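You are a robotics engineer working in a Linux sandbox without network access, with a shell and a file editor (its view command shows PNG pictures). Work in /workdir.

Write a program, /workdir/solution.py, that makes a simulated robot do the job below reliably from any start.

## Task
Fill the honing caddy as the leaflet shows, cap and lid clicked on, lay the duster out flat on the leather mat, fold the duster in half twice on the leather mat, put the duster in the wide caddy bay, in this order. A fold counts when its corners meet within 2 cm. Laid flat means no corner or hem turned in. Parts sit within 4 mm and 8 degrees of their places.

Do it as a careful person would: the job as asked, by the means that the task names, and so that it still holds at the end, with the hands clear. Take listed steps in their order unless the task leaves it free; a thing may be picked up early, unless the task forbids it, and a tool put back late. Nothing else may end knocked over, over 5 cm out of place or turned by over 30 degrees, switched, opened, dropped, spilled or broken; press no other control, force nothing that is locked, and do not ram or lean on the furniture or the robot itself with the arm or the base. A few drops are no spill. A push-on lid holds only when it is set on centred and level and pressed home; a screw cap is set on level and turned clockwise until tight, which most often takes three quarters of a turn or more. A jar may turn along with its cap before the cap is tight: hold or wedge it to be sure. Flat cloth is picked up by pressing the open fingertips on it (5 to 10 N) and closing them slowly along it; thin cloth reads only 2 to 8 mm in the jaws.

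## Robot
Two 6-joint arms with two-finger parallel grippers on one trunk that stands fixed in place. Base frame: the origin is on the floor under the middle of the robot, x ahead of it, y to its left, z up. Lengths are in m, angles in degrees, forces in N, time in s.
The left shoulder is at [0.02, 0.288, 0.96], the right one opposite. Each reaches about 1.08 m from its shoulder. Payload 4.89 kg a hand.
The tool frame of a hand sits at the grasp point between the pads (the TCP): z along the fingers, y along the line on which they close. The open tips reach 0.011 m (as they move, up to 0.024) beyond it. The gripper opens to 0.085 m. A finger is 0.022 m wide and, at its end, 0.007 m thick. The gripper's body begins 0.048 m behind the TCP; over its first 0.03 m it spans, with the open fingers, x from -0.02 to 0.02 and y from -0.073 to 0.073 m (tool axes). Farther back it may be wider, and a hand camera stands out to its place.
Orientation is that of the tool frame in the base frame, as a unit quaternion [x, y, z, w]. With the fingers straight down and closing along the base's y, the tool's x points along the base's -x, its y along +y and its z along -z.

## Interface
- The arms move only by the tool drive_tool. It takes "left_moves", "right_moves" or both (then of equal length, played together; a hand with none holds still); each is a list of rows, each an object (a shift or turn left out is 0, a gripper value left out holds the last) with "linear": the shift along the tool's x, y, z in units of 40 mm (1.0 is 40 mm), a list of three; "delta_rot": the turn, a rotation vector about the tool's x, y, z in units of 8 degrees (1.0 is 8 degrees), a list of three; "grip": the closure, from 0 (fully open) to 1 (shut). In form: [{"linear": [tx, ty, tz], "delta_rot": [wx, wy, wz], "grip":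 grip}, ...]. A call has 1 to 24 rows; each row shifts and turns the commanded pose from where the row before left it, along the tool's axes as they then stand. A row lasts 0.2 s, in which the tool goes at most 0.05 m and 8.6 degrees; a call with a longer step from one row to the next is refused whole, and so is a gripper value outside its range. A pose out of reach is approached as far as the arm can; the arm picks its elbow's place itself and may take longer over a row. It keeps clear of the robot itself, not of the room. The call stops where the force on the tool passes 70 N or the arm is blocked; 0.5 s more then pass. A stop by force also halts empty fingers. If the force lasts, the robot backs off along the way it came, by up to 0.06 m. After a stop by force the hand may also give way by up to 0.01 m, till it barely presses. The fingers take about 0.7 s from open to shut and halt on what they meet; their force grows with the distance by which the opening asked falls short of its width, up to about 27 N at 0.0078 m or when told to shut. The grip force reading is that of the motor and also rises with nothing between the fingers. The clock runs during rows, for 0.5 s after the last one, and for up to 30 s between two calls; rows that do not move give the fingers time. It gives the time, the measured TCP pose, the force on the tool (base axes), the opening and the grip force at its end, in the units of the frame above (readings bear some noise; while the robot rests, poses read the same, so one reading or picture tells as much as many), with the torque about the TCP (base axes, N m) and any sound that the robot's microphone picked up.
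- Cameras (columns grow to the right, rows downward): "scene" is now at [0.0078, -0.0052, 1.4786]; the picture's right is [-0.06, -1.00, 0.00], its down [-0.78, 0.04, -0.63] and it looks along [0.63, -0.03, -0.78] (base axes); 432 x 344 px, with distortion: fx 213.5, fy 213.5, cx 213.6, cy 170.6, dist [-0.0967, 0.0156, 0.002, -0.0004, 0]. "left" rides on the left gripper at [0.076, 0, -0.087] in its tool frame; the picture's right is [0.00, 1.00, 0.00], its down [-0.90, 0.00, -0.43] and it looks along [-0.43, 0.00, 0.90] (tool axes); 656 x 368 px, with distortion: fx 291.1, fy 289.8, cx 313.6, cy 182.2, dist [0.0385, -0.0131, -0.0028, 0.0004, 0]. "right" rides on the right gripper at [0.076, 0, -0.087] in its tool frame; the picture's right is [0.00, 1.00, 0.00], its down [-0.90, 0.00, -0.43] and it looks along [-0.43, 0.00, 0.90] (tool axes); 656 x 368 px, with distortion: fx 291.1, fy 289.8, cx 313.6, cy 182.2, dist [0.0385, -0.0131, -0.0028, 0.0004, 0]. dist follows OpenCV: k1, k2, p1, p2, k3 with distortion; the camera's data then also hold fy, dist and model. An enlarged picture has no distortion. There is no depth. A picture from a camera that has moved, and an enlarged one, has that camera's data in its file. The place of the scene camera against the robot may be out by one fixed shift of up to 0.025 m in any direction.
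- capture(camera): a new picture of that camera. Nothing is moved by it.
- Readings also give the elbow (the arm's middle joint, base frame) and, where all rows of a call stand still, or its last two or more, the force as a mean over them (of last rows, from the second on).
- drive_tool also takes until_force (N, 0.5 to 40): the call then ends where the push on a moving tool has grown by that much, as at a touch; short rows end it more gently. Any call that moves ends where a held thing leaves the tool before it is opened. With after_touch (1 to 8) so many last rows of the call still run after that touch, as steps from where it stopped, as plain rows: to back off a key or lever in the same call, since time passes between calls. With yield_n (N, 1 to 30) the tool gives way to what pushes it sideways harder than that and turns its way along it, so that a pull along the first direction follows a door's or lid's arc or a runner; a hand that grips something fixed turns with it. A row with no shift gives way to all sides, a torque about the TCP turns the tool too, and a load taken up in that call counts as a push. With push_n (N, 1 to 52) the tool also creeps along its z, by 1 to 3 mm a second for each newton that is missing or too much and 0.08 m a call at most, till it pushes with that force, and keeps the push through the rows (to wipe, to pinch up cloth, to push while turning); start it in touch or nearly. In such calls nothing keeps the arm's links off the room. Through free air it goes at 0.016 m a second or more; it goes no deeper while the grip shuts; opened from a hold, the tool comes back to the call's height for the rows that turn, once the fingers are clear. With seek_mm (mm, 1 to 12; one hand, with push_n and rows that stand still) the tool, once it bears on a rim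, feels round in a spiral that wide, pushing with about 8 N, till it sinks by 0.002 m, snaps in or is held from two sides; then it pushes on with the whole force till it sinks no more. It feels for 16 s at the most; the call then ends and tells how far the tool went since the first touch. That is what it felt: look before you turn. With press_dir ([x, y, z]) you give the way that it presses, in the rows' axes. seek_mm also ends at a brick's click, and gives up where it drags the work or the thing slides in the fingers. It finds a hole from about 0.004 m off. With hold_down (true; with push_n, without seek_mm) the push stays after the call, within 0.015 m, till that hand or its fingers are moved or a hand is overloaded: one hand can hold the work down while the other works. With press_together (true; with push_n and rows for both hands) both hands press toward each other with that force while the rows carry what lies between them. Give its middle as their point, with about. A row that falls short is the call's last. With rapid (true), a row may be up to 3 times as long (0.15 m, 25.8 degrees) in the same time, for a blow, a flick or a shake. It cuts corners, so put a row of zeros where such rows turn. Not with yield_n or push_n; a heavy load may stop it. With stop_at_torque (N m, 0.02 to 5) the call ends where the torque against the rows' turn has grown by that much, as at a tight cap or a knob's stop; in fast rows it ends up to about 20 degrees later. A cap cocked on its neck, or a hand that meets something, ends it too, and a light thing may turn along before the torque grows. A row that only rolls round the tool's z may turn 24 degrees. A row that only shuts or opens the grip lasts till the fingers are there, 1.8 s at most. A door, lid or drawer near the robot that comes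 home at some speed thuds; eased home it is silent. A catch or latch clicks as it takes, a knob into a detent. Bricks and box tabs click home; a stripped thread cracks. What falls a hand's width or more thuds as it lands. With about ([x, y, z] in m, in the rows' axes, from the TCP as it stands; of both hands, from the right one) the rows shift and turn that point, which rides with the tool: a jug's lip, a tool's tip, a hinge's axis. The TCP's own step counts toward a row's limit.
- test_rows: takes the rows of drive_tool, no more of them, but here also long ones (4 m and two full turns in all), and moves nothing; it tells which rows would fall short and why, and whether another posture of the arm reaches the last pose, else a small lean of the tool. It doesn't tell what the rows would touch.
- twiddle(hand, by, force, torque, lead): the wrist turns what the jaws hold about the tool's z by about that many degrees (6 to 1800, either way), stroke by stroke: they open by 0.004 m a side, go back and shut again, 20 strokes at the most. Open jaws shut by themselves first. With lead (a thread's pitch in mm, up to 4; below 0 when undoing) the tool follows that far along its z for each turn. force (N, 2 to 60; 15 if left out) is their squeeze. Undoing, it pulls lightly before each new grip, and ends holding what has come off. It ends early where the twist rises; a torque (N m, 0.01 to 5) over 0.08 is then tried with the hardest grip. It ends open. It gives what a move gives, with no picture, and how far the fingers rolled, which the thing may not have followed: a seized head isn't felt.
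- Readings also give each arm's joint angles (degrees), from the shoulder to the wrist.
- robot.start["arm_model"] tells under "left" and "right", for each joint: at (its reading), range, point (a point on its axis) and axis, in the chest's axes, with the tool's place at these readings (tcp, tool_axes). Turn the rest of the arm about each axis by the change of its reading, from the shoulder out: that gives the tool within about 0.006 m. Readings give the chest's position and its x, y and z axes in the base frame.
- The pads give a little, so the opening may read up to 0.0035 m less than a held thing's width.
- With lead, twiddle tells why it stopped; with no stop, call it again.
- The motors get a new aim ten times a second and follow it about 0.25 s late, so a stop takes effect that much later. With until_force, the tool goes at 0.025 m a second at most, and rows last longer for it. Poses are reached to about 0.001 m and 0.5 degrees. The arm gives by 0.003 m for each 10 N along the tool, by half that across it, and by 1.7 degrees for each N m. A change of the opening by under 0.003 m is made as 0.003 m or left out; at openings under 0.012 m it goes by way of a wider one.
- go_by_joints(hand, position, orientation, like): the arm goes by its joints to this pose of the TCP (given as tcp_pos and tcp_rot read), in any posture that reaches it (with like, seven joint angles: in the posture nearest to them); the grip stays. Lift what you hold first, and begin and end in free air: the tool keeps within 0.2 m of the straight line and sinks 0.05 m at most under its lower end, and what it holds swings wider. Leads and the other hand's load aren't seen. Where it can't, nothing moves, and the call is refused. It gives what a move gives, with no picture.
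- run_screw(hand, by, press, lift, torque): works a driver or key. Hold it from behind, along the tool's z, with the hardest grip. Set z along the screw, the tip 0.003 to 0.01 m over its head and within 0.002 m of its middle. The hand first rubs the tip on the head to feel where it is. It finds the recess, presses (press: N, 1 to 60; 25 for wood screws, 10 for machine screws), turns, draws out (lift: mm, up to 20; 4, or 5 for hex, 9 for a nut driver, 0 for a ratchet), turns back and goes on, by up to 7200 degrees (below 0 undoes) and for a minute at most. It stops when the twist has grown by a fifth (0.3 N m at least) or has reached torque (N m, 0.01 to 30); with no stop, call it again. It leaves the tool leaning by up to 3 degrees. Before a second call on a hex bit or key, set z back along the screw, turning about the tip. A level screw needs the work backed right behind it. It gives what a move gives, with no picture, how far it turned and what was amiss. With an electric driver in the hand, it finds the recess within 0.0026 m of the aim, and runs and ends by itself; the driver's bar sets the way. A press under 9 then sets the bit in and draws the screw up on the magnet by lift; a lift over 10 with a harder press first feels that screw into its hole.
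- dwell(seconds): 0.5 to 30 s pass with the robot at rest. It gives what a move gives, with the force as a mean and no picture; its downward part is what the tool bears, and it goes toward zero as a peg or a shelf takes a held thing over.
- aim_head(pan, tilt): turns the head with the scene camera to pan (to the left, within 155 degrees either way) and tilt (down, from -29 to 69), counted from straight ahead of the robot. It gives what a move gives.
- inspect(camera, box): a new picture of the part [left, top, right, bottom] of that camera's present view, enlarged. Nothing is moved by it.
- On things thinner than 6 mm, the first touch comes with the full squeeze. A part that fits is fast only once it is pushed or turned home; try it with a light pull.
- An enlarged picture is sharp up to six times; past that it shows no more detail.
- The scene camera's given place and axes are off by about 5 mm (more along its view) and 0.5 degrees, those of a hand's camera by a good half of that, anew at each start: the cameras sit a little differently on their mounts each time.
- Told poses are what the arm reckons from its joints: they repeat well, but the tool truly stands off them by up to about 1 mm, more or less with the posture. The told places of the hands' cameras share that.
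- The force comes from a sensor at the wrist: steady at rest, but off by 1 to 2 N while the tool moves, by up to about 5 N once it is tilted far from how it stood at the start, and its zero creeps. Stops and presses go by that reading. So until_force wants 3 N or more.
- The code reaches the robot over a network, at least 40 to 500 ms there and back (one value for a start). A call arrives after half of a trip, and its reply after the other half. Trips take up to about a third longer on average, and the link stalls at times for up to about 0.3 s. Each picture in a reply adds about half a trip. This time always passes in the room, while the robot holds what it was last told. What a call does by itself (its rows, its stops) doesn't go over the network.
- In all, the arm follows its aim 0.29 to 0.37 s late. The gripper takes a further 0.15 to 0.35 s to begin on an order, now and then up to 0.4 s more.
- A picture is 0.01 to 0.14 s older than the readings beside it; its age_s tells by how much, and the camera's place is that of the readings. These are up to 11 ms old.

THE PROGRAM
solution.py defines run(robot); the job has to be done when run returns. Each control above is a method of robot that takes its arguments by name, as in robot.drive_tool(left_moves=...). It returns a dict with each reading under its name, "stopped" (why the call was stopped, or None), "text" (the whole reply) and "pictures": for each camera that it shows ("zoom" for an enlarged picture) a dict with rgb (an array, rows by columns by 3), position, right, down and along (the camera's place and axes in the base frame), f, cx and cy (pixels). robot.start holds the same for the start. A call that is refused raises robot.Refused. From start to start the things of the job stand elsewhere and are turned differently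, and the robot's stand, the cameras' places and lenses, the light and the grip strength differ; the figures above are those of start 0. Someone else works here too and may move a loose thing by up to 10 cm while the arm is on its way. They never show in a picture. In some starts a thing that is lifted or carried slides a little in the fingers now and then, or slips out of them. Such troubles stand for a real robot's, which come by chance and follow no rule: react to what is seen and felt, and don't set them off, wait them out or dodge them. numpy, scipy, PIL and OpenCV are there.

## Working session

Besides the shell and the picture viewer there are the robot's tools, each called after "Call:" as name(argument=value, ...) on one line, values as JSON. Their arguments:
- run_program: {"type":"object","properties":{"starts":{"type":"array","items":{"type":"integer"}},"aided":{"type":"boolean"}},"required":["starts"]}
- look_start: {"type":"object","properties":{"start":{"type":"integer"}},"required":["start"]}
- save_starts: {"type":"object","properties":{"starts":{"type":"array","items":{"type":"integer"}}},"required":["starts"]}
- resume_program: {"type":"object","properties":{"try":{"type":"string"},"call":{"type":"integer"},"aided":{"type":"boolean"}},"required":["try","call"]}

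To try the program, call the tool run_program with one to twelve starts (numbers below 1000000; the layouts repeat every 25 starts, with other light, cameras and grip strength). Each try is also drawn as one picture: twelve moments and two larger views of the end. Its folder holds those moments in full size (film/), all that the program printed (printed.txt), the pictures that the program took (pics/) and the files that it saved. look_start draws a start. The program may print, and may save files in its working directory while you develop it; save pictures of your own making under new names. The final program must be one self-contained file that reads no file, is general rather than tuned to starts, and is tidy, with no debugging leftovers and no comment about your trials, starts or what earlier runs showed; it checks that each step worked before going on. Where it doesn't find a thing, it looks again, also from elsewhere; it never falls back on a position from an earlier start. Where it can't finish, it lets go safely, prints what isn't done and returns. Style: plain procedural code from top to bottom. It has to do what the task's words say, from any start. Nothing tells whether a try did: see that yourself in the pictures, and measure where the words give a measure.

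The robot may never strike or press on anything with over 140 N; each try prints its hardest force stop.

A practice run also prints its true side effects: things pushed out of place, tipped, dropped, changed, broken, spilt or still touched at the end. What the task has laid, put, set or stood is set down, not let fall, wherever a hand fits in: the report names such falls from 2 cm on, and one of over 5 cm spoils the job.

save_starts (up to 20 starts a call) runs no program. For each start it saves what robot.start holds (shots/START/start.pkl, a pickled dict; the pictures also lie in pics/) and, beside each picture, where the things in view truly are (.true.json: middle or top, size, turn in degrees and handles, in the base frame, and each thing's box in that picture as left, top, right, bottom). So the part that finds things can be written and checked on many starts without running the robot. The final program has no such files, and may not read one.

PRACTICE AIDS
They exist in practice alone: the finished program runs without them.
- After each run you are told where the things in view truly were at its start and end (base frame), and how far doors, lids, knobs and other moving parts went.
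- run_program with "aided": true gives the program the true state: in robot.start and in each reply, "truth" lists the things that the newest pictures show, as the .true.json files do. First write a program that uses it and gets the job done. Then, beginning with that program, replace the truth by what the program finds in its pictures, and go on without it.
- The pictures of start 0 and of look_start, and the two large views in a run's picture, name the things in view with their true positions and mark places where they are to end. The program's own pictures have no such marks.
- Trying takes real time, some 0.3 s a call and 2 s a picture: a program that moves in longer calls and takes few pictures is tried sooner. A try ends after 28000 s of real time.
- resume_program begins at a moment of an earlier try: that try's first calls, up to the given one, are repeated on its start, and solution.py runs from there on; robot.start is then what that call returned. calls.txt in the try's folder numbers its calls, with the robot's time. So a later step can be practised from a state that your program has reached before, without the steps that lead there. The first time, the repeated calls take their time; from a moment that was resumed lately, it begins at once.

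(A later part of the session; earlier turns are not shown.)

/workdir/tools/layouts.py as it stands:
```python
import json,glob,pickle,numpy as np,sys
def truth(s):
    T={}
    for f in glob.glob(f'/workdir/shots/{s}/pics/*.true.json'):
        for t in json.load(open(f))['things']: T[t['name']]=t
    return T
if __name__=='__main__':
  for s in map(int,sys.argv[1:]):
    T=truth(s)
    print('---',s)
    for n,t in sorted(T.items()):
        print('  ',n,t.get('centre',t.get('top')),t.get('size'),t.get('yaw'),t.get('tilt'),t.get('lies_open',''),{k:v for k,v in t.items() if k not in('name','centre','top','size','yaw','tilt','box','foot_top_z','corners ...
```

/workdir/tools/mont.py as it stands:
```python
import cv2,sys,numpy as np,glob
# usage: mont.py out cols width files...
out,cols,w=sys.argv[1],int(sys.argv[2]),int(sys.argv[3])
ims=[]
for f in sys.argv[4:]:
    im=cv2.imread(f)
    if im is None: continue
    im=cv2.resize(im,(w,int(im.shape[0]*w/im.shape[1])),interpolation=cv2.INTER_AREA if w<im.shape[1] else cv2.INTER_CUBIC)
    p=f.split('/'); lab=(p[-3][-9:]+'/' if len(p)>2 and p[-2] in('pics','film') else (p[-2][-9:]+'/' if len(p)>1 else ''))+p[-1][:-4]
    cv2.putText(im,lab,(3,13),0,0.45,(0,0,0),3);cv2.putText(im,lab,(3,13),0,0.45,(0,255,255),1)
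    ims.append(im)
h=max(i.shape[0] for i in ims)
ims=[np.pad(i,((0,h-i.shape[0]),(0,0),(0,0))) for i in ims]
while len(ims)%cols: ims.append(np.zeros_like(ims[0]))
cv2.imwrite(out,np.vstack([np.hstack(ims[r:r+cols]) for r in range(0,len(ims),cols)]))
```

View /workdir/pics/m1.png

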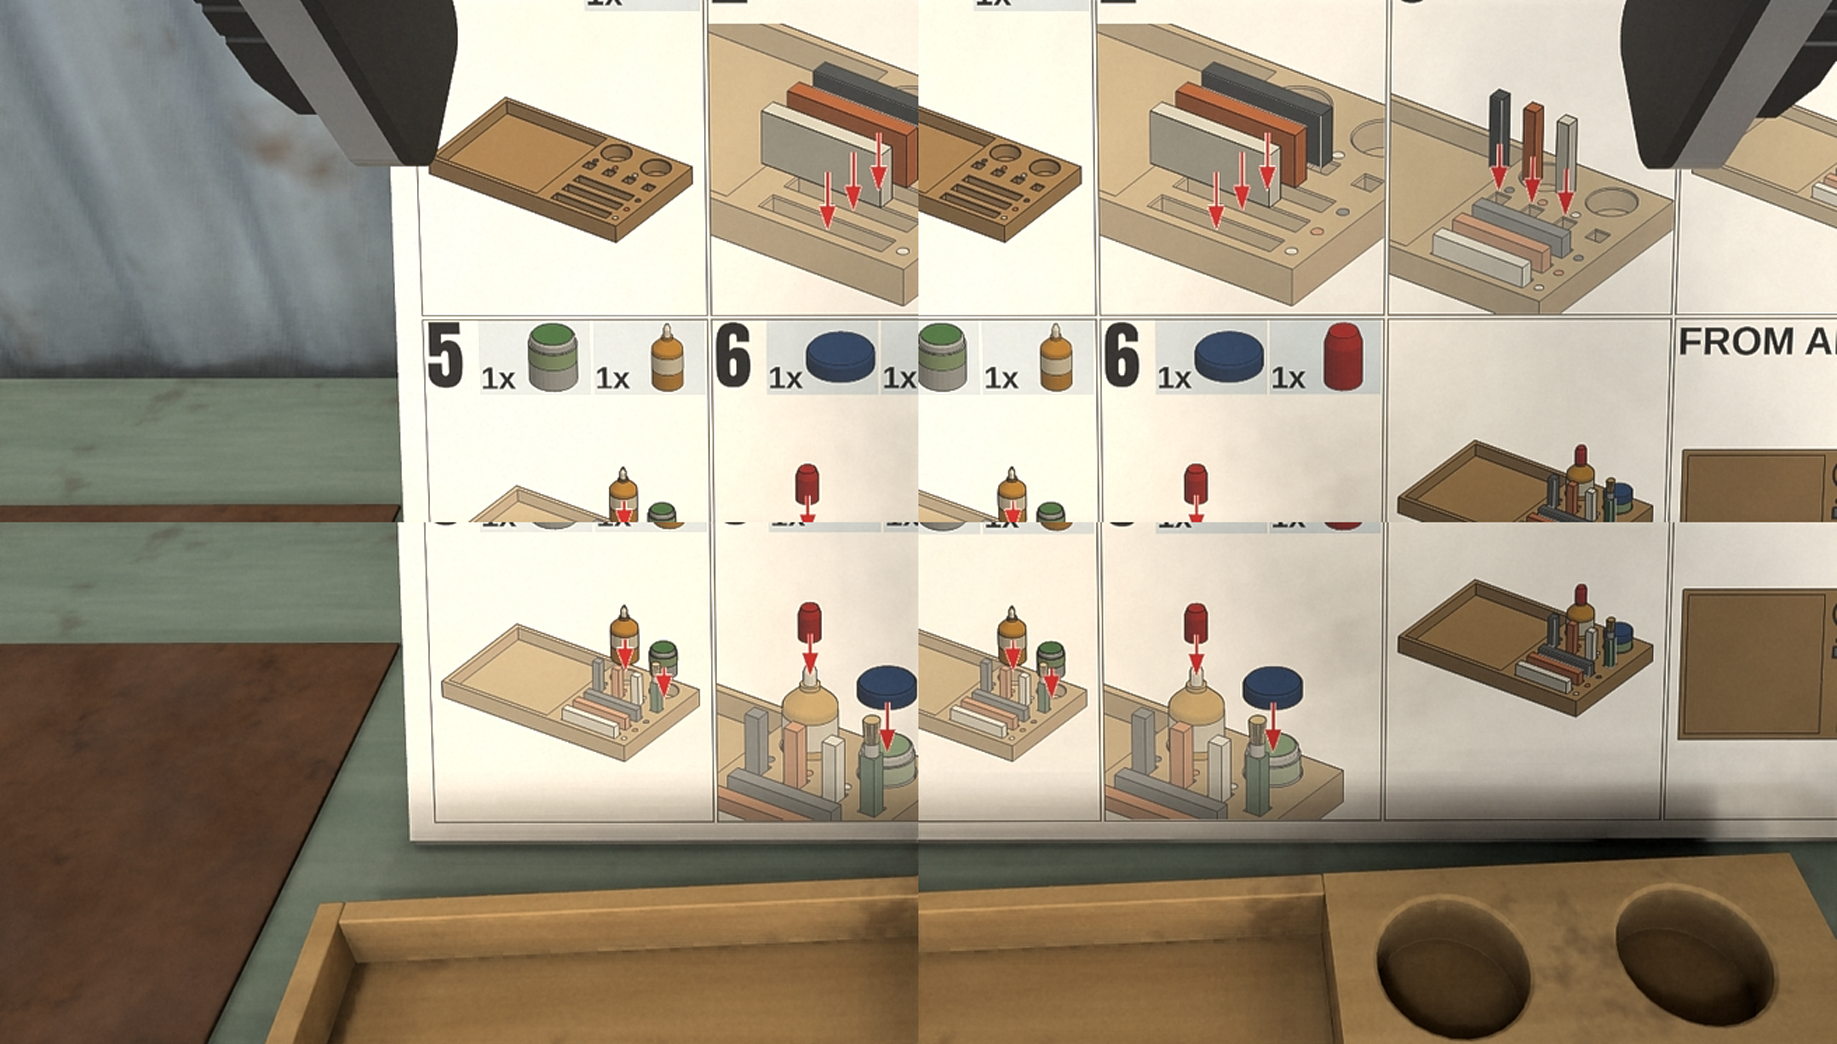

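```bash
cd /workdir && mkdir -p src dev && cat > src/a_kin.py <<'E'
import itertools

import cv2
import numpy as np
from scipy import ndimage, optimize
from scipy.spatial.transform import Rotation

UP = np.array([0.0, 0.0, 1.0])
MIRROR = np.diag([1.0, -1.0, 1.0, 1.0])


# ---------------------------------------------------------------- geometry

def unit(v):
    v = np.asarray(v, float)
    return v / np.maximum(np.linalg.norm(v, axis=-1, keepdims=True), 1e-12)


def norm(v):
    return np.linalg.norm(v, axis=-1)


def wrap(degrees, period=360.0):
    return (degrees + period / 2) % period - period / 2


def heading(degrees):
    return np.array([np.cos(np.radians(degrees)), np.sin(np.radians(degrees)), 0.0])


def bearing(v):
    return float(np.degrees(np.arctan2(v[1], v[0])))


def pose(place=(0, 0, 0), axes=np.eye(3)):
    T = np.eye(4)
    T[:3, :3], T[:3, 3] = axes, place
    return T


def turn(axis, degrees):
    return Rotation.from_rotvec(unit(axis) * np.radians(degrees)).as_matrix()


def inverse(T):
    return pose(-T[:3, :3].T @ T[:3, 3], T[:3, :3].T)


def apply(T, points):
    return np.asarray(points, float) @ T[:3, :3].T + T[:3, 3]


def shifted(T, by):
    return pose(T[:3, 3] + by, T[:3, :3])


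def turn_between(A, B):
    """The rotation vector, in degrees and in A's axes, that takes pose A to pose B."""
    return np.degrees(Rotation.from_matrix(A[:3, :3].T @ B[:3, :3]).as_rotvec())


def blend(A, B, share):
    spin = Rotation.from_rotvec(np.radians(turn_between(A, B)) * share).as_matrix()
    return pose(A[:3, 3] + share * (B[:3, 3] - A[:3, 3]), A[:3, :3] @ spin)


def tool_axes(z, x):
    """Tool axes with the fingers along z and the camera on the side nearest to x."""
    z = unit(z)
    y = unit(np.cross(z, x))
    return np.column_stack([np.cross(y, z), y, z])


# ---------------------------------------------------------------- the arms

ARM_BASE = np.array([0.06, -0.42, 0.96])
UPPER_ARM, FOREARM, WRIST_SIDE, WRIST_LINK, HAND_LENGTH = 0.425, 0.392, 0.134, 0.1, 0.242
JOINT_LOW = np.array([-170, -95, 2, -66, 12, -175])
JOINT_HIGH = np.array([170, 112, 164, 273, 168, 175])


def solve_arm(hand, T):
    """Joint angles and link segments (ends, radius) for a tool pose; None if out of reach."""
    if hand == "left":
        T = MIRROR @ T @ MIRROR
    z = T[:3, 2]
    wrist = T[:3, 3] - HAND_LENGTH * z - ARM_BASE
    span = np.hypot(wrist[0], wrist[1])
    if span < WRIST_SIDE + 0.05:
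        return None
    pan = np.arctan2(wrist[1], wrist[0]) - np.arcsin(WRIST_SIDE / span)
    out, side = np.array([np.cos(pan), np.sin(pan), 0]), np.array([-np.sin(pan), np.cos(pan), 0])
    pitch = np.arctan2(-z @ out, -z[2])
    link = np.cos(pitch) * out - np.sin(pitch) * UP
    knuckle = wrist - WRIST_LINK * link
    a, b = knuckle @ out, knuckle[2]
    cosine = (a * a + b * b - UPPER_ARM ** 2 - FOREARM ** 2) / (2 * UPPER_ARM * FOREARM)
    if abs(cosine) > 1:
        return None
    bend = np.arccos(cosine)
    lift = np.arctan2(a, b) - np.arctan2(FOREARM * np.sin(bend), UPPER_ARM + FOREARM * cosine)
    roll = np.arctan2(link @ T[:3, 1], -link @ T[:3, 0])
    joints = np.degrees([pan, lift, bend, lift + bend - pitch, np.arccos(np.clip(z @ side, -1, 1)), roll])
    if np.any(joints < JOINT_LOW + 3) or np.any(joints > JOINT_HIGH - 3):
        return None
    elbow = UPPER_ARM * (np.sin(lift) * out + np.cos(lift) * UP)
    ends = np.array([[0.138 * side, elbow + 0.138 * side],
                     [elbow, knuckle - 0.127 * side],
                     [knuckle - 0.15 * side, knuckle],
                     [knuckle - 0.03 * link, wrist],
                     [wrist - 0.03 * z, wrist + 0.09 * z]]) + ARM_BASE
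    if hand == "left":
        ends = ends * [1, -1, 1]
    return joints, ends
E
cat > dev/t_kin.py <<'E'
exec(open('/workdir/src/a_kin.py').read())
import sys; sys.path.insert(0,'/workdir/tools')
from layouts import truth
import pickle
for s in range(3):
    d=pickle.load(open(f'/workdir/shots/{s}/start.pkl','rb'))
    for h in('left','right'):
        T=pose(d[h+'_tcp_pos'],Rotation.from_quat(d[h+'_tcp_rot']).as_matrix())
        print(solve_arm(h,T)[0].round(1),d[h+'_joint angles'],d['arm_model'][h]['point'][0],d['chest position'])
for s in range(25):
    T=truth(s); c=T['honing caddy']; m=T['leather mat']
    f=lambda n: '%.3f'%np.hypot(*(np.array(T[n]['centre'][:2])-ARM_BASE[:2])) if n in T else '  -  '
    C=pose(c['centre'],turn(UP,c['yaw']))
    w=apply(C,[0.135,0.07,0])
    print(s,c['centre'],c['yaw'],m['top'],m['yaw'],m['size'][0],'well %.3f'%np.hypot(*(w-ARM_BASE)[:2]),'bot',f('honing oil bottle'),'pot',f('polishing paste pot'),'brush',f('brass wire brush'),T.get('brass wire brush',{}).get('yaw'),'fine',f('fine bench stone'),T.get('fine bench stone',{}).get('yaw'),[t['tilt'] for n,t in T.items() if ('slip' not in n and 'brush' not in n and t.get('tilt'))],T['duster']['lies_open'])
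E
python3 dev/t_kin.py
```

```text
[ 17.   19.1  83.7 102.8  90.   17. ] [17.0, 19.1, 0.0, 83.8, 102.8, 90.0, 17.0] [0.06, 0.42, 0.0] [-0.0, 0.0, 0.9599]
[ -9.7  -6.1 105.8  99.6  90.   -9.7] [-9.6, -6.1, 0.0, 105.7, 99.6, 90.0, -9.7] [0.06, -0.42, 0.0] [-0.0, 0.0, 0.9599]
[ 19.2  11.8  93.5 105.4  90.   19.2] [19.1, 11.8, 0.0, 93.5, 105.3, 90.0, 19.1] [0.06, 0.42, 0.0] [0.0002, 0.0001, 0.96]
[-20.4   1.6  97.2  98.9  90.  -20.4] [-20.3, 1.6, 0.0, 97.2, 98.9, 90.0, -20.3] [0.06, -0.42, 0.0] [0.0002, 0.0001, 0.96]
[ 12.4  19.   86.4 105.5  89.9  12.3] [12.4, 19.0, 0.0, 86.4, 105.4, 89.9, 12.3] [0.06, 0.42, 0.0] [0.0002, 0.0002, 0.9601]
[ -2.8   7.6 103.5 111.2  90.   -2.8] [-2.7, 7.6, 0.0, 103.5, 111.2, 90.0, -2.7] [0.06, -0.42, 0.0] [0.0002, 0.0002, 0.9601]
0 [0.845, -0.231, 0.755] -42.0 [0.651, 0.092, 0.743] -45.0 0.306 well 0.944 bot 0.968 pot 1.043 brush 0.819 -129.0 fine 0.898 -161.0 [] 0.41
1 [0.847, -0.293, 0.755] -45.0 [0.686, 0.056, 0.743] -45.0 0.306 well 0.935 bot 1.000 pot 1.039 brush 0.881 -150.0 fine 0.745 -49.0 [] 0.4
2 [0.893, -0.218, 0.755] 134.0 [0.686, 0.127, 0.743] -45.0 0.306 well 0.733 bot 1.013 pot 0.970 brush 0.916 -125.0 fine 0.652 -48.0 [] 0.35
3 [0.903, -0.193, 0.755] -47.0 [0.721, 0.163, 0.743] -45.0 0.306 well 1.002 bot 0.964 pot 1.041 brush 0.900 -139.0 fine 0.815 -46.0 [] 0.41
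4 [0.825, -0.261, 0.755] -42.0 [0.651, 0.092, 0.743] -45.0 0.306 well 0.920 bot 0.965 pot 1.036 brush 0.852 -145.0 fine 0.948 -74.0 [] 0.39
5 [0.891, -0.177, 0.755] -45.0 [0.721, 0.162, 0.743] -45.0 0.306 well 0.996 bot 1.072 pot 0.996 brush 0.927 -137.0 fine 0.799 148.0 [] 0.35
6 [0.94, -0.265, 0.755] -42.0 [0.757, 0.057, 0.743] -45.0 0.306 well 1.034 bot 1.050 pot 0.989 brush 0.938 -131.0 fine 0.878 -47.0 [] 0.46
7 [0.82, -0.248, 0.755] -45.0 [0.651, 0.092, 0.743] -45.0 0.306 well 0.914 bot 0.880 pot 1.020 brush 0.904 -114.0 fine 0.971 -110.0 [] 0.42
8 [0.818, -0.24, 0.755] -45.0 [0.651, 0.092, 0.743] -45.0 0.306 well 0.913 bot 0.965 pot 1.026 brush 0.888 -134.0 fine 0.734 -48.0 [] 0.45
9 [0.888, -0.176, 0.755] -44.0 [0.721, 0.162, 0.743] -45.0 0.306 well 0.994 bot 1.071 pot 1.008 brush 0.963 -139.0 fine 0.773 -52.0 [] 0.43
10 [0.912, -0.152, 0.755] -48.0 [0.721, 0.162, 0.743] -45.0 0.306 well 1.017 bot 1.054 pot 0.942 brush 0.912 -128.0 fine 0.798 -54.0 [] 0.47
11 [0.821, -0.231, 0.755] -49.0 [0.651, 0.092, 0.743] -45.0 0.306 well 0.912 bot 0.924 pot 1.019 brush 0.847 -152.0 fine 0.689 -60.0 [] 0.44
12 [0.808, -0.246, 0.755] -43.0 [0.651, 0.092, 0.743] -45.0 0.306 well 0.904 bot 0.890 pot 1.033 brush 0.822 -149.0 fine 0.929 -104.0 [] 0.38
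13 [0.832, -0.305, 0.755] -46.0 [0.651, 0.021, 0.743] -45.0 0.306 well 0.919 bot 0.950 pot 1.054 brush 0.815 -150.0 fine 0.901 23.0 [] 0.37
14 [0.85, -0.24, 0.755] -48.0 [0.651, 0.092, 0.743] -45.0 0.306 well 0.941 bot 0.986 pot 1.036 brush 0.882 -122.0 fine 0.767 -32.0 [] 0.35
15 [0.826, -0.239, 0.755] -48.0 [0.651, 0.092, 0.743] -45.0 0.306 well 0.917 bot 0.890 pot 1.027 brush 0.827 -129.0 fine 0.956 35.0 [] 0.47
16 [0.839, -0.248, 0.755] -46.0 [0.651, 0.092, 0.743] -45.0 0.306 well 0.931 bot 1.020 pot 1.042 brush 0.835 -134.0 fine 0.899 -156.0 [] 0.41
17 [0.871, -0.188, 0.755] -50.0 [0.686, 0.127, 0.743] -45.0 0.306 well 0.967 bot 0.921 pot 1.044 brush 0.924 -139.0 fine 1.017 -176.0 [] 0.46
18 [0.856, -0.212, 0.755] -45.0 [0.686, 0.127, 0.743] -45.0 0.306 well 0.955 bot 0.944 pot 0.780 brush 0.862 -134.0 fine 0.988 -115.0 [] 0.4
19 [0.833, -0.243, 0.755] -41.0 [0.651, 0.092, 0.743] -45.0 0.306 well 0.932 bot 0.896 pot 1.058 brush 0.844 -115.0 fine 1.019 147.0 [] 0.47
20 [0.878, -0.186, 0.755] -45.0 [0.721, 0.162, 0.743] -45.0 0.306 well 0.981 bot 1.055 pot 1.031 brush 0.935 -118.0 fine 0.973 132.0 [] 0.45
21 [0.913, -0.161, 0.755] -49.0 [0.721, 0.163, 0.743] -45.0 0.306 well 1.015 bot 1.077 pot 1.008 brush 0.903 -127.0 fine 0.857 -42.0 [] 0.39
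22 [0.846, -0.213, 0.755] -44.0 [0.686, 0.127, 0.743] -45.0 0.306 well 0.946 bot 1.062 pot 0.988 brush 0.916 -132.0 fine 0.661 136.0 [] 0.43
23 [0.825, -0.251, 0.755] -43.0 [0.651, 0.092, 0.743] -45.0 0.306 well 0.920 bot 0.932 pot 1.059 brush 0.912 -161.0 fine 0.749 -48.0 [] 0.38
24 [0.891, -0.177, 0.755] -45.0 [0.721, 0.163, 0.743] -45.0 0.306 well 0.996 bot 1.075 pot 1.022 brush 0.915 -110.0 fine 1.001 -137.0 [] 0.39
```

```bash
cd /workdir && cat > src/b_move.py <<'E'


# ---------------------------------------------------------------- moving

def note(job, reply):
    job["now"] = reply
    return reply


def tcp(job, hand):
    now = job["now"]
    return pose(now[hand + "_tcp_pos"], Rotation.from_quat(now[hand + "_tcp_rot"]).as_matrix())


def gap(job, hand):
    return job["now"][hand + "_finger_gap"]


def force(job, hand):
    return np.array(job["now"][hand + "_contact_force"])


def closure(opening):
    return float(np.clip(1 - opening / 0.085, 0, 1))


def row_between(A, B):
    return {"linear": (A[:3, :3].T @ (B[:3, 3] - A[:3, 3]) / 0.04).tolist(),
            "delta_rot": (turn_between(A, B) / 8).tolist()}


def drive(job, paths, step=0.04, spin=8.0, openings=None, rest=0, **options):
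    """Takes each hand through its list of poses in straight lines; tells why it stopped early."""
    last = {hand: tcp(job, hand) for hand in paths}
    rows = {hand: [] for hand in paths}
    for goals in zip(*paths.values()):
        goals = dict(zip(paths, goals))
        count = int(max(1, *(np.ceil(max(norm(T[:3, 3] - last[hand][:3, 3]) / step,
                                         norm(turn_between(last[hand], T)) / spin))
                             for hand, T in goals.items())))
        for hand, T in goals.items():
            stops = [blend(last[hand], T, k / count) for k in range(count + 1)]
            rows[hand] += [row_between(A, B) for A, B in zip(stops, stops[1:])]
        last = goals
    for hand in paths:
        rows[hand] += [{"linear": [0, 0, 0]} for _ in range(rest)]
        if openings and hand in openings:
            rows[hand][0]["grip"] = closure(openings[hand])
    for first in range(0, len(rows[hand]), 24):
        moves = {hand + "_moves": rows[hand][first:first + 24] for hand in paths}
        reply = note(job, job["robot"].drive_tool(**moves, **options))
        if reply["stopped"]:
            return reply["stopped"]
    return None


def grip(job, hand, opening):
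    note(job, job["robot"].drive_tool(**{hand + "_moves": [{"grip": closure(opening)}, {"linear": [0, 0, 0]}]}))
    return gap(job, hand)
E
cat > dev/main1.py <<'E'
import pickle,time
CAM=np.array([0.076,0,-0.087])
def proj(p,P):
    d=np.array(P)-p['position']; z=d@p['along']
    return p['cx']+p['f']*(d@p['right'])/z,p['cy']+p['f']*(d@p['down'])/z
def run(robot):
    job={'robot':robot,'now':robot.start}
    S={}
    def go(h,p,z,x):
        T=pose(p,tool_axes(z,x)); s=solve_arm(h,T)
        st=drive(job,{h:[T]},rest=2)
        A=tcp(job,h)
        print(st,((A-T)[:3,3]*1000).round(1),turn_between(T,A).round(2),None if s is None else s[0].round(1),job['now'][h+'_joint angles'],force(job,h))
    def zoom(name,h,P,k):
        T=tcp(job,h)
        pic=dict(robot.start['pictures'][h],position=apply(T,CAM),right=T[:3,1],down=T[:3,:3]@[-0.903,0,-0.43],along=T[:3,:3]@[-0.43,0,0.903])
        u,v=proj(pic,P); w,hh=328/k,184/k
        u=np.clip(u,w,656-w); v=np.clip(v,hh,368-hh)
        r=robot.inspect(camera=h,box=[int(u-w),int(v-hh),int(u+w),int(v+hh)])
        S[name]=dict(r['pictures']['zoom'],left=tcp(job,'left'),rightT=tcp(job,'right'),gap=gap(job,'right'))
    # gripper portraits
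    go('right',[0.5,-0.12,1.0],[0,0,-1],[-1,0,0])
    go('left',[0.5,0.16,1.05],[0,-1,0.35],[0,0,1])
    zoom('side','left',[0.5,-0.12,1.07],1.25)
    go('right',[0.5,-0.12,1.0],[0,0,-1],[0,-1,0])
    zoom('back','left',[0.5,-0.12,1.07],1.25)
    for o in (0.07,0.06,0.05,0.04,0.03,0.024,0.02,0.014,0.008,0.0,0.02,0.05):
        t=time.time(); t0=job['now']['time']
        print(o,grip(job,'right',o),job['now']['right_grasp_force'],round(time.time()-t,1),round(job['now']['time']-t0,1))
        if o in(0.05,0.02): zoom('back%d'%(o*1000),'left',[0.5,-0.12,1.03],2.5)
    go('right',[0.5,-0.12,1.0],[0,0,-1],[-1,0,0])
    zoom('side50','left',[0.5,-0.12,1.03],2.5)
    go('right',[0.5,-0.12,1.0],[0,0,-1],[0,1,0])
    grip(job,'right',0.085)
    zoom('front','left',[0.5,-0.12,1.07],1.25)
    go('left',[0.45,0.4,1.05],[0,0,-1],[-1,0,0])
    go('right',[0.45,-0.05,0.95],[-0.3,0,-1],[-1,0,0])
    zoom('duster','right',[0.421,-0.048,0.754],1.3)
    go('right',[0.5,-0.2,0.86],[0.2,0.2,-1],[-1,-1,0])
    zoom('cap','right',[0.577,-0.114,0.754],5)
    zoom('lid','right',[0.487,-0.163,0.746],3.5)
    go('right',[0.6,-0.3,0.95],[0,0,-1],[-1,0,0])
    go('right',[0.91,-0.31,0.90],[0,0,-1],[-1,-1,0])
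    zoom('caddy1','right',[0.91,-0.29,0.77],1.3)
    go('right',[0.91,-0.31,0.90],[0,0,-1],[-1,1,0])
    zoom('caddy2','right',[0.91,-0.29,0.77],1.5)
    go('right',[0.90,-0.29,0.90],[0,0,-1],[1,1.1,0])
    zoom('caddy3','right',[0.91,-0.29,0.77],1.3)
    go('right',[0.91,-0.31,0.90],[0,0,-1],[-1,0,0])
    go('right',[0.90,-0.29,0.90],[0,0,-1],[1,-1.1,0])
    zoom('caddy4','right',[0.91,-0.29,0.77],1.5)
    go('right',[0.84,-0.25,0.98],[0,0,-1],[-1,-1,0])
    zoom('caddy5','right',[0.845,-0.231,0.77],1.3)
    go('right',[0.84,-0.38,0.88],[0.3,0.3,-1],[-1,-1,0])
    zoom('caddy6','right',[0.91,-0.29,0.77],1.8)
    go('right',[0.88,-0.54,0.86],[0,0,-1],[-1,0.7,0])
    zoom('brush','right',[0.87,-0.542,0.746],3)
    go('right',[0.92,-0.47,0.88],[1,0.2,-1],[-1,0,0])
    zoom('bottle','right',[1.028,-0.412,0.79],2.5)
    zoom('pot','right',[1.102,-0.459,0.765],4)
    pickle.dump(S,open('S.pkl','wb'))
    for n,p in S.items(): cv2.imwrite(n+'.png',p['rgb'][...,::-1])
E
cat src/a_kin.py src/b_move.py dev/main1.py > solution.py
```

```text
(no output)
```

Call:
run_program(starts=[0], aided=true)

```text
start 0: the program ran to its end; ended at 81 s after 51 calls; force stops 0; side effects: none; picture: runs/006_start0/film.png
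truly, at the start (base frame, m): honing caddy middle [0.845, -0.231, 0.755], turned -42.0 degrees; coarse bench stone middle [0.736, -0.326, 0.761], turned -47.0 degrees; coarse slip stone middle [0.796, -0.433, 0.746], turned 0.0 degrees; medium bench stone middle [0.613, -0.2, 0.761], turned -38.0 degrees; medium slip stone middle [0.698, -0.377, 0.746], turned -135.0 degrees; fine bench stone middle [0.939, -0.603, 0.761], turned -161.0 degrees; fine slip stone middle [0.623, -0.312, 0.746], turned -135.0 degrees; brass wire brush middle [0.87, -0.542, 0.746], turned -129.0 degrees; honing oil bottle middle [1.028, -0.412, 0.79], turned 98.0 degrees; polishing paste pot middle [1.102, -0.459, 0.764], turned 71.0 degrees; nozzle cap middle [0.577, -0.114, 0.754], turned -62.0 degrees; paste pot lid middle [0.487, -0.163, 0.746], turned 53.0 degrees; duster middle [0.421, -0.048, 0.754], its own corners [[0.529, -0.089, 0.749], [0.482, -0.117, 0.744], [0.306, -0.001, 0.741], [0.477, 0.046, 0.741]], 41% lying open; leather mat top [0.651, 0.092, 0.743], turned -45.0 degrees; wide caddy bay top [0.79, -0.182, 0.748], turned -42.0 degrees
truly, at the end (base frame, m): honing caddy middle [0.845, -0.231, 0.755], turned -42.0 degrees; coarse bench stone middle [0.736, -0.326, 0.761], turned -47.0 degrees; coarse slip stone middle [0.796, -0.433, 0.746], turned 0.0 degrees; medium bench stone middle [0.613, -0.2, 0.761], turned -38.0 degrees; medium slip stone middle [0.698, -0.377, 0.746], turned -135.0 degrees; fine bench stone middle [0.939, -0.603, 0.761], turned -161.0 degrees; fine slip stone middle [0.623, -0.312, 0.746], turned -135.0 degrees; brass wire brush middle [0.87, -0.542, 0.746], turned -129.0 degrees; honing oil bottle middle [1.028, -0.412, 0.79],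 turned 98.0 degrees; polishing paste pot middle [1.102, -0.459, 0.764], turned 71.0 degrees; nozzle cap middle [0.577, -0.114, 0.754], turned -62.0 degrees; paste pot lid middle [0.487, -0.163, 0.746], turned 53.0 degrees; duster middle [0.421, -0.048, 0.754], its own corners [[0.529, -0.089, 0.749], [0.482, -0.117, 0.744], [0.306, -0.001, 0.741], [0.477, 0.046, 0.741]], 41% lying open; leather mat top [0.651, 0.092, 0.743], turned -45.0 degrees; wide caddy bay top [0.79, -0.182, 0.748], turned -42.0 degrees; cracked tile middle [1.089, -0.58, 0.75], turned -45.0 degrees
e [-0.5  0.   0.2] [-0.16 -0.16  0.16] [ 19.7   6.7 104.3 110.9  90.  -70.3] [19.7, 6.6, 0.0, 104.2, 110.7, 89.9, -70.2] [-0.7 -0.3  0.2]
0.07 0.0703 0.1 1.3 1.7
0.06 0.0605 0.1 1.5 1.6
0.05 0.05 0.0 1.3 1.3
0.04 0.0399 0.0 1.5 1.7
0.03 0.03 0.0 1.5 1.6
0.024 0.0239 0.0 1.4 1.3
0.02 0.0199 0.0 0.9 1.4
0.014 0.0141 0.0 1.1 1.7
0.008 0.0084 0.1 1.4 1.3
0.0 0.0 19.7 1.8 1.6
0.02 0.0199 0.1 1.7 1.5
0.05 0.05 0.0 2.2 2.3
None [-0.5  0.1  0.4] [ 0.   -0.11 -0.23] [ 19.7   6.7 104.3 110.9  90.   19.7] [19.7, 6.6, 0.0, 104.3, 111.0, 90.0, 19.6] [-0.5  0.   0. ]
None [-0.4  0.1  0.3] [ 0.08 -0.24  0.  ] [ 19.7   6.7 104.3 110.9  90.  109.7] [19.8, 6.7, 0.0, 104.1, 110.7, 90.2, 109.8] [-0.1 -0.1  0.3]
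None [-0.7  0.3  0.8] [0.11 0.   0.  ] [-17.1 -16.1 117.3 101.2  90.  -17.1] [-17.2, -16.2, 0.0, 117.3, 101.1, 89.9, -17.2] [ 0.9 -1.1  1.2]
None [ 0.3 -0.3 -0.2] [-0.02 -0.02  0.11] [25.7 16.4 97.6 98.9 82.8 24.8] [25.6, 16.4, 0.0, 97.7, 99.0, 82.8, 24.8] [ 0.2 -0.9  1. ]
None [-0.1  0.1  0. ] [ 0.07 -0.35 -0.16] [  5.6   9.3 132.5 154.1  80.1 -38.3] [5.6, 9.3, 0.0, 132.7, 154.5, 79.9, -38.4] [-0.3  0.5 -0.5]
None [ 0.  -0.4 -0.4] [0.11 0.23 0.  ] [ -1.5  12.3 105.6 117.9  90.   -1.5] [-1.5, 12.4, 0.0, 105.5, 117.6, 90.1, -1.5] [-0.2  0.3  0.2]
None [ 0.1  0.4 -0.8] [-0.04  0.11  0.23] [ -1.6  57.3  39.8  97.   90.  -46.6] [-1.6, 57.4, 0.0, 39.5, 96.8, 90.0, -46.4] [-0.8 -0.5  0.1]
None [0.7 0.4 1.1] [ 0.11 -0.04 -0.08] [-1.6 57.3 39.8 97.  90.  43.4] [-1.6, 57.5, 0.0, 39.1, 96.5, 90.1, 43.3] [-0.2  0.   0.2]
None [ 0.  -0.3 -0.2] [ 0.2  -0.16 -0.28] [ -0.3  55.8  42.5  98.3  90.  132. ] [-0.3, 55.9, 0.0, 42.3, 98.1, 90.0, 131.7] [-0.3 -0.5  0. ]
None [-0.1  0.2  0.3] [-0.34 -0.46  0.23] [-1.6 57.3 39.8 97.  90.  -1.6] [-1.7, 56.9, 0.0, 40.6, 97.8, 89.7, -1.5] [-0.5  0.   0.1]
None [-0.4  0.1 -0.4] [-0.12  0.3   0.43] [  -0.3   55.8   42.5   98.3   90.  -132.5] [-0.2, 55.7, 0.0, 42.8, 98.6, 90.3, -132.1] [-0.4 -0.1  0.5]
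None [ 0.4 -0.5  0.8] [-0.34  0.23 -0.28] [  2.6  44.4  51.7  96.1  90.  -42.4] [2.6, 44.6, 0.0, 51.2, 95.5, 89.9, -42.7] [-0.3 -0.3 -0.1]
None [-0.2 -0.2 -0.5] [ 0.15 -0.04 -0.15] [-13.   39.5  82.3 134.5  70.7 -55.8] [-13.0, 39.5, 0.0, 82.5, 134.8, 70.7, -55.8] [-0.2  0.7 -0.6]
None [0.4 0.2 0.2] [-0.07  0.14 -0.08] [-17.6  53.5  52.9 106.4  90.   17.4] [-17.6, 53.6, 0.0, 52.7, 106.2, 89.8, 17.2] [-0.6  0.2 -0.1]
None [0.5 0.1 0.1] [ 0.13 -0.07 -0.34] [-18.   48.   83.8 173.5  69.5  -5.5] [-18.0, 48.0, 0.0, 83.8, 173.5, 69.7, -5.8] [ 0.7 -0.8 -0.8]
```

```bash
cd /workdir; head -4 runs/006_start0/printed.txt; R=runs/006_start0; python3 tools/mont.py pics/m1.png 3 656 $R/{side,back,front,back50,back20,side50,duster,cap,lid,brush,bottle,pot}.png; python3 tools/mont.py pics/m2.png 3 656 $R/caddy?.png
```

```text
None [-0.3  0.6  0.2] [0. 0. 0.] [ 19.7   6.7 104.3 110.9  90.   19.7] [19.8, 6.6, 0.0, 104.2, 110.9, 90.0, 19.8] [-0.1 -0.2  0.2]
stopped in row 8 (left hand): the arm was blocked (forearm on something outside); the commanded pose is now the measured one [ 61.2 -47.8  -9.2] [-54.48 -54.36  38.65] [-13.6  33.8 103.3  -9.   23.4 -53.8] [4.2, 17.9, 0.0, 87.0, 81.6, 55.8, 18.2] [1.6 0.2 1.4]
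None [-0.5  0.   0.2] [-0.16 -0.16  0.16] [ 19.7   6.7 104.3 110.9  90.  -70.3] [19.7, 6.6, 0.0, 104.2, 110.7, 89.9, -70.2] [-0.7 -0.3  0.2]
0.07 0.0703 0.1 1.3 1.7
```

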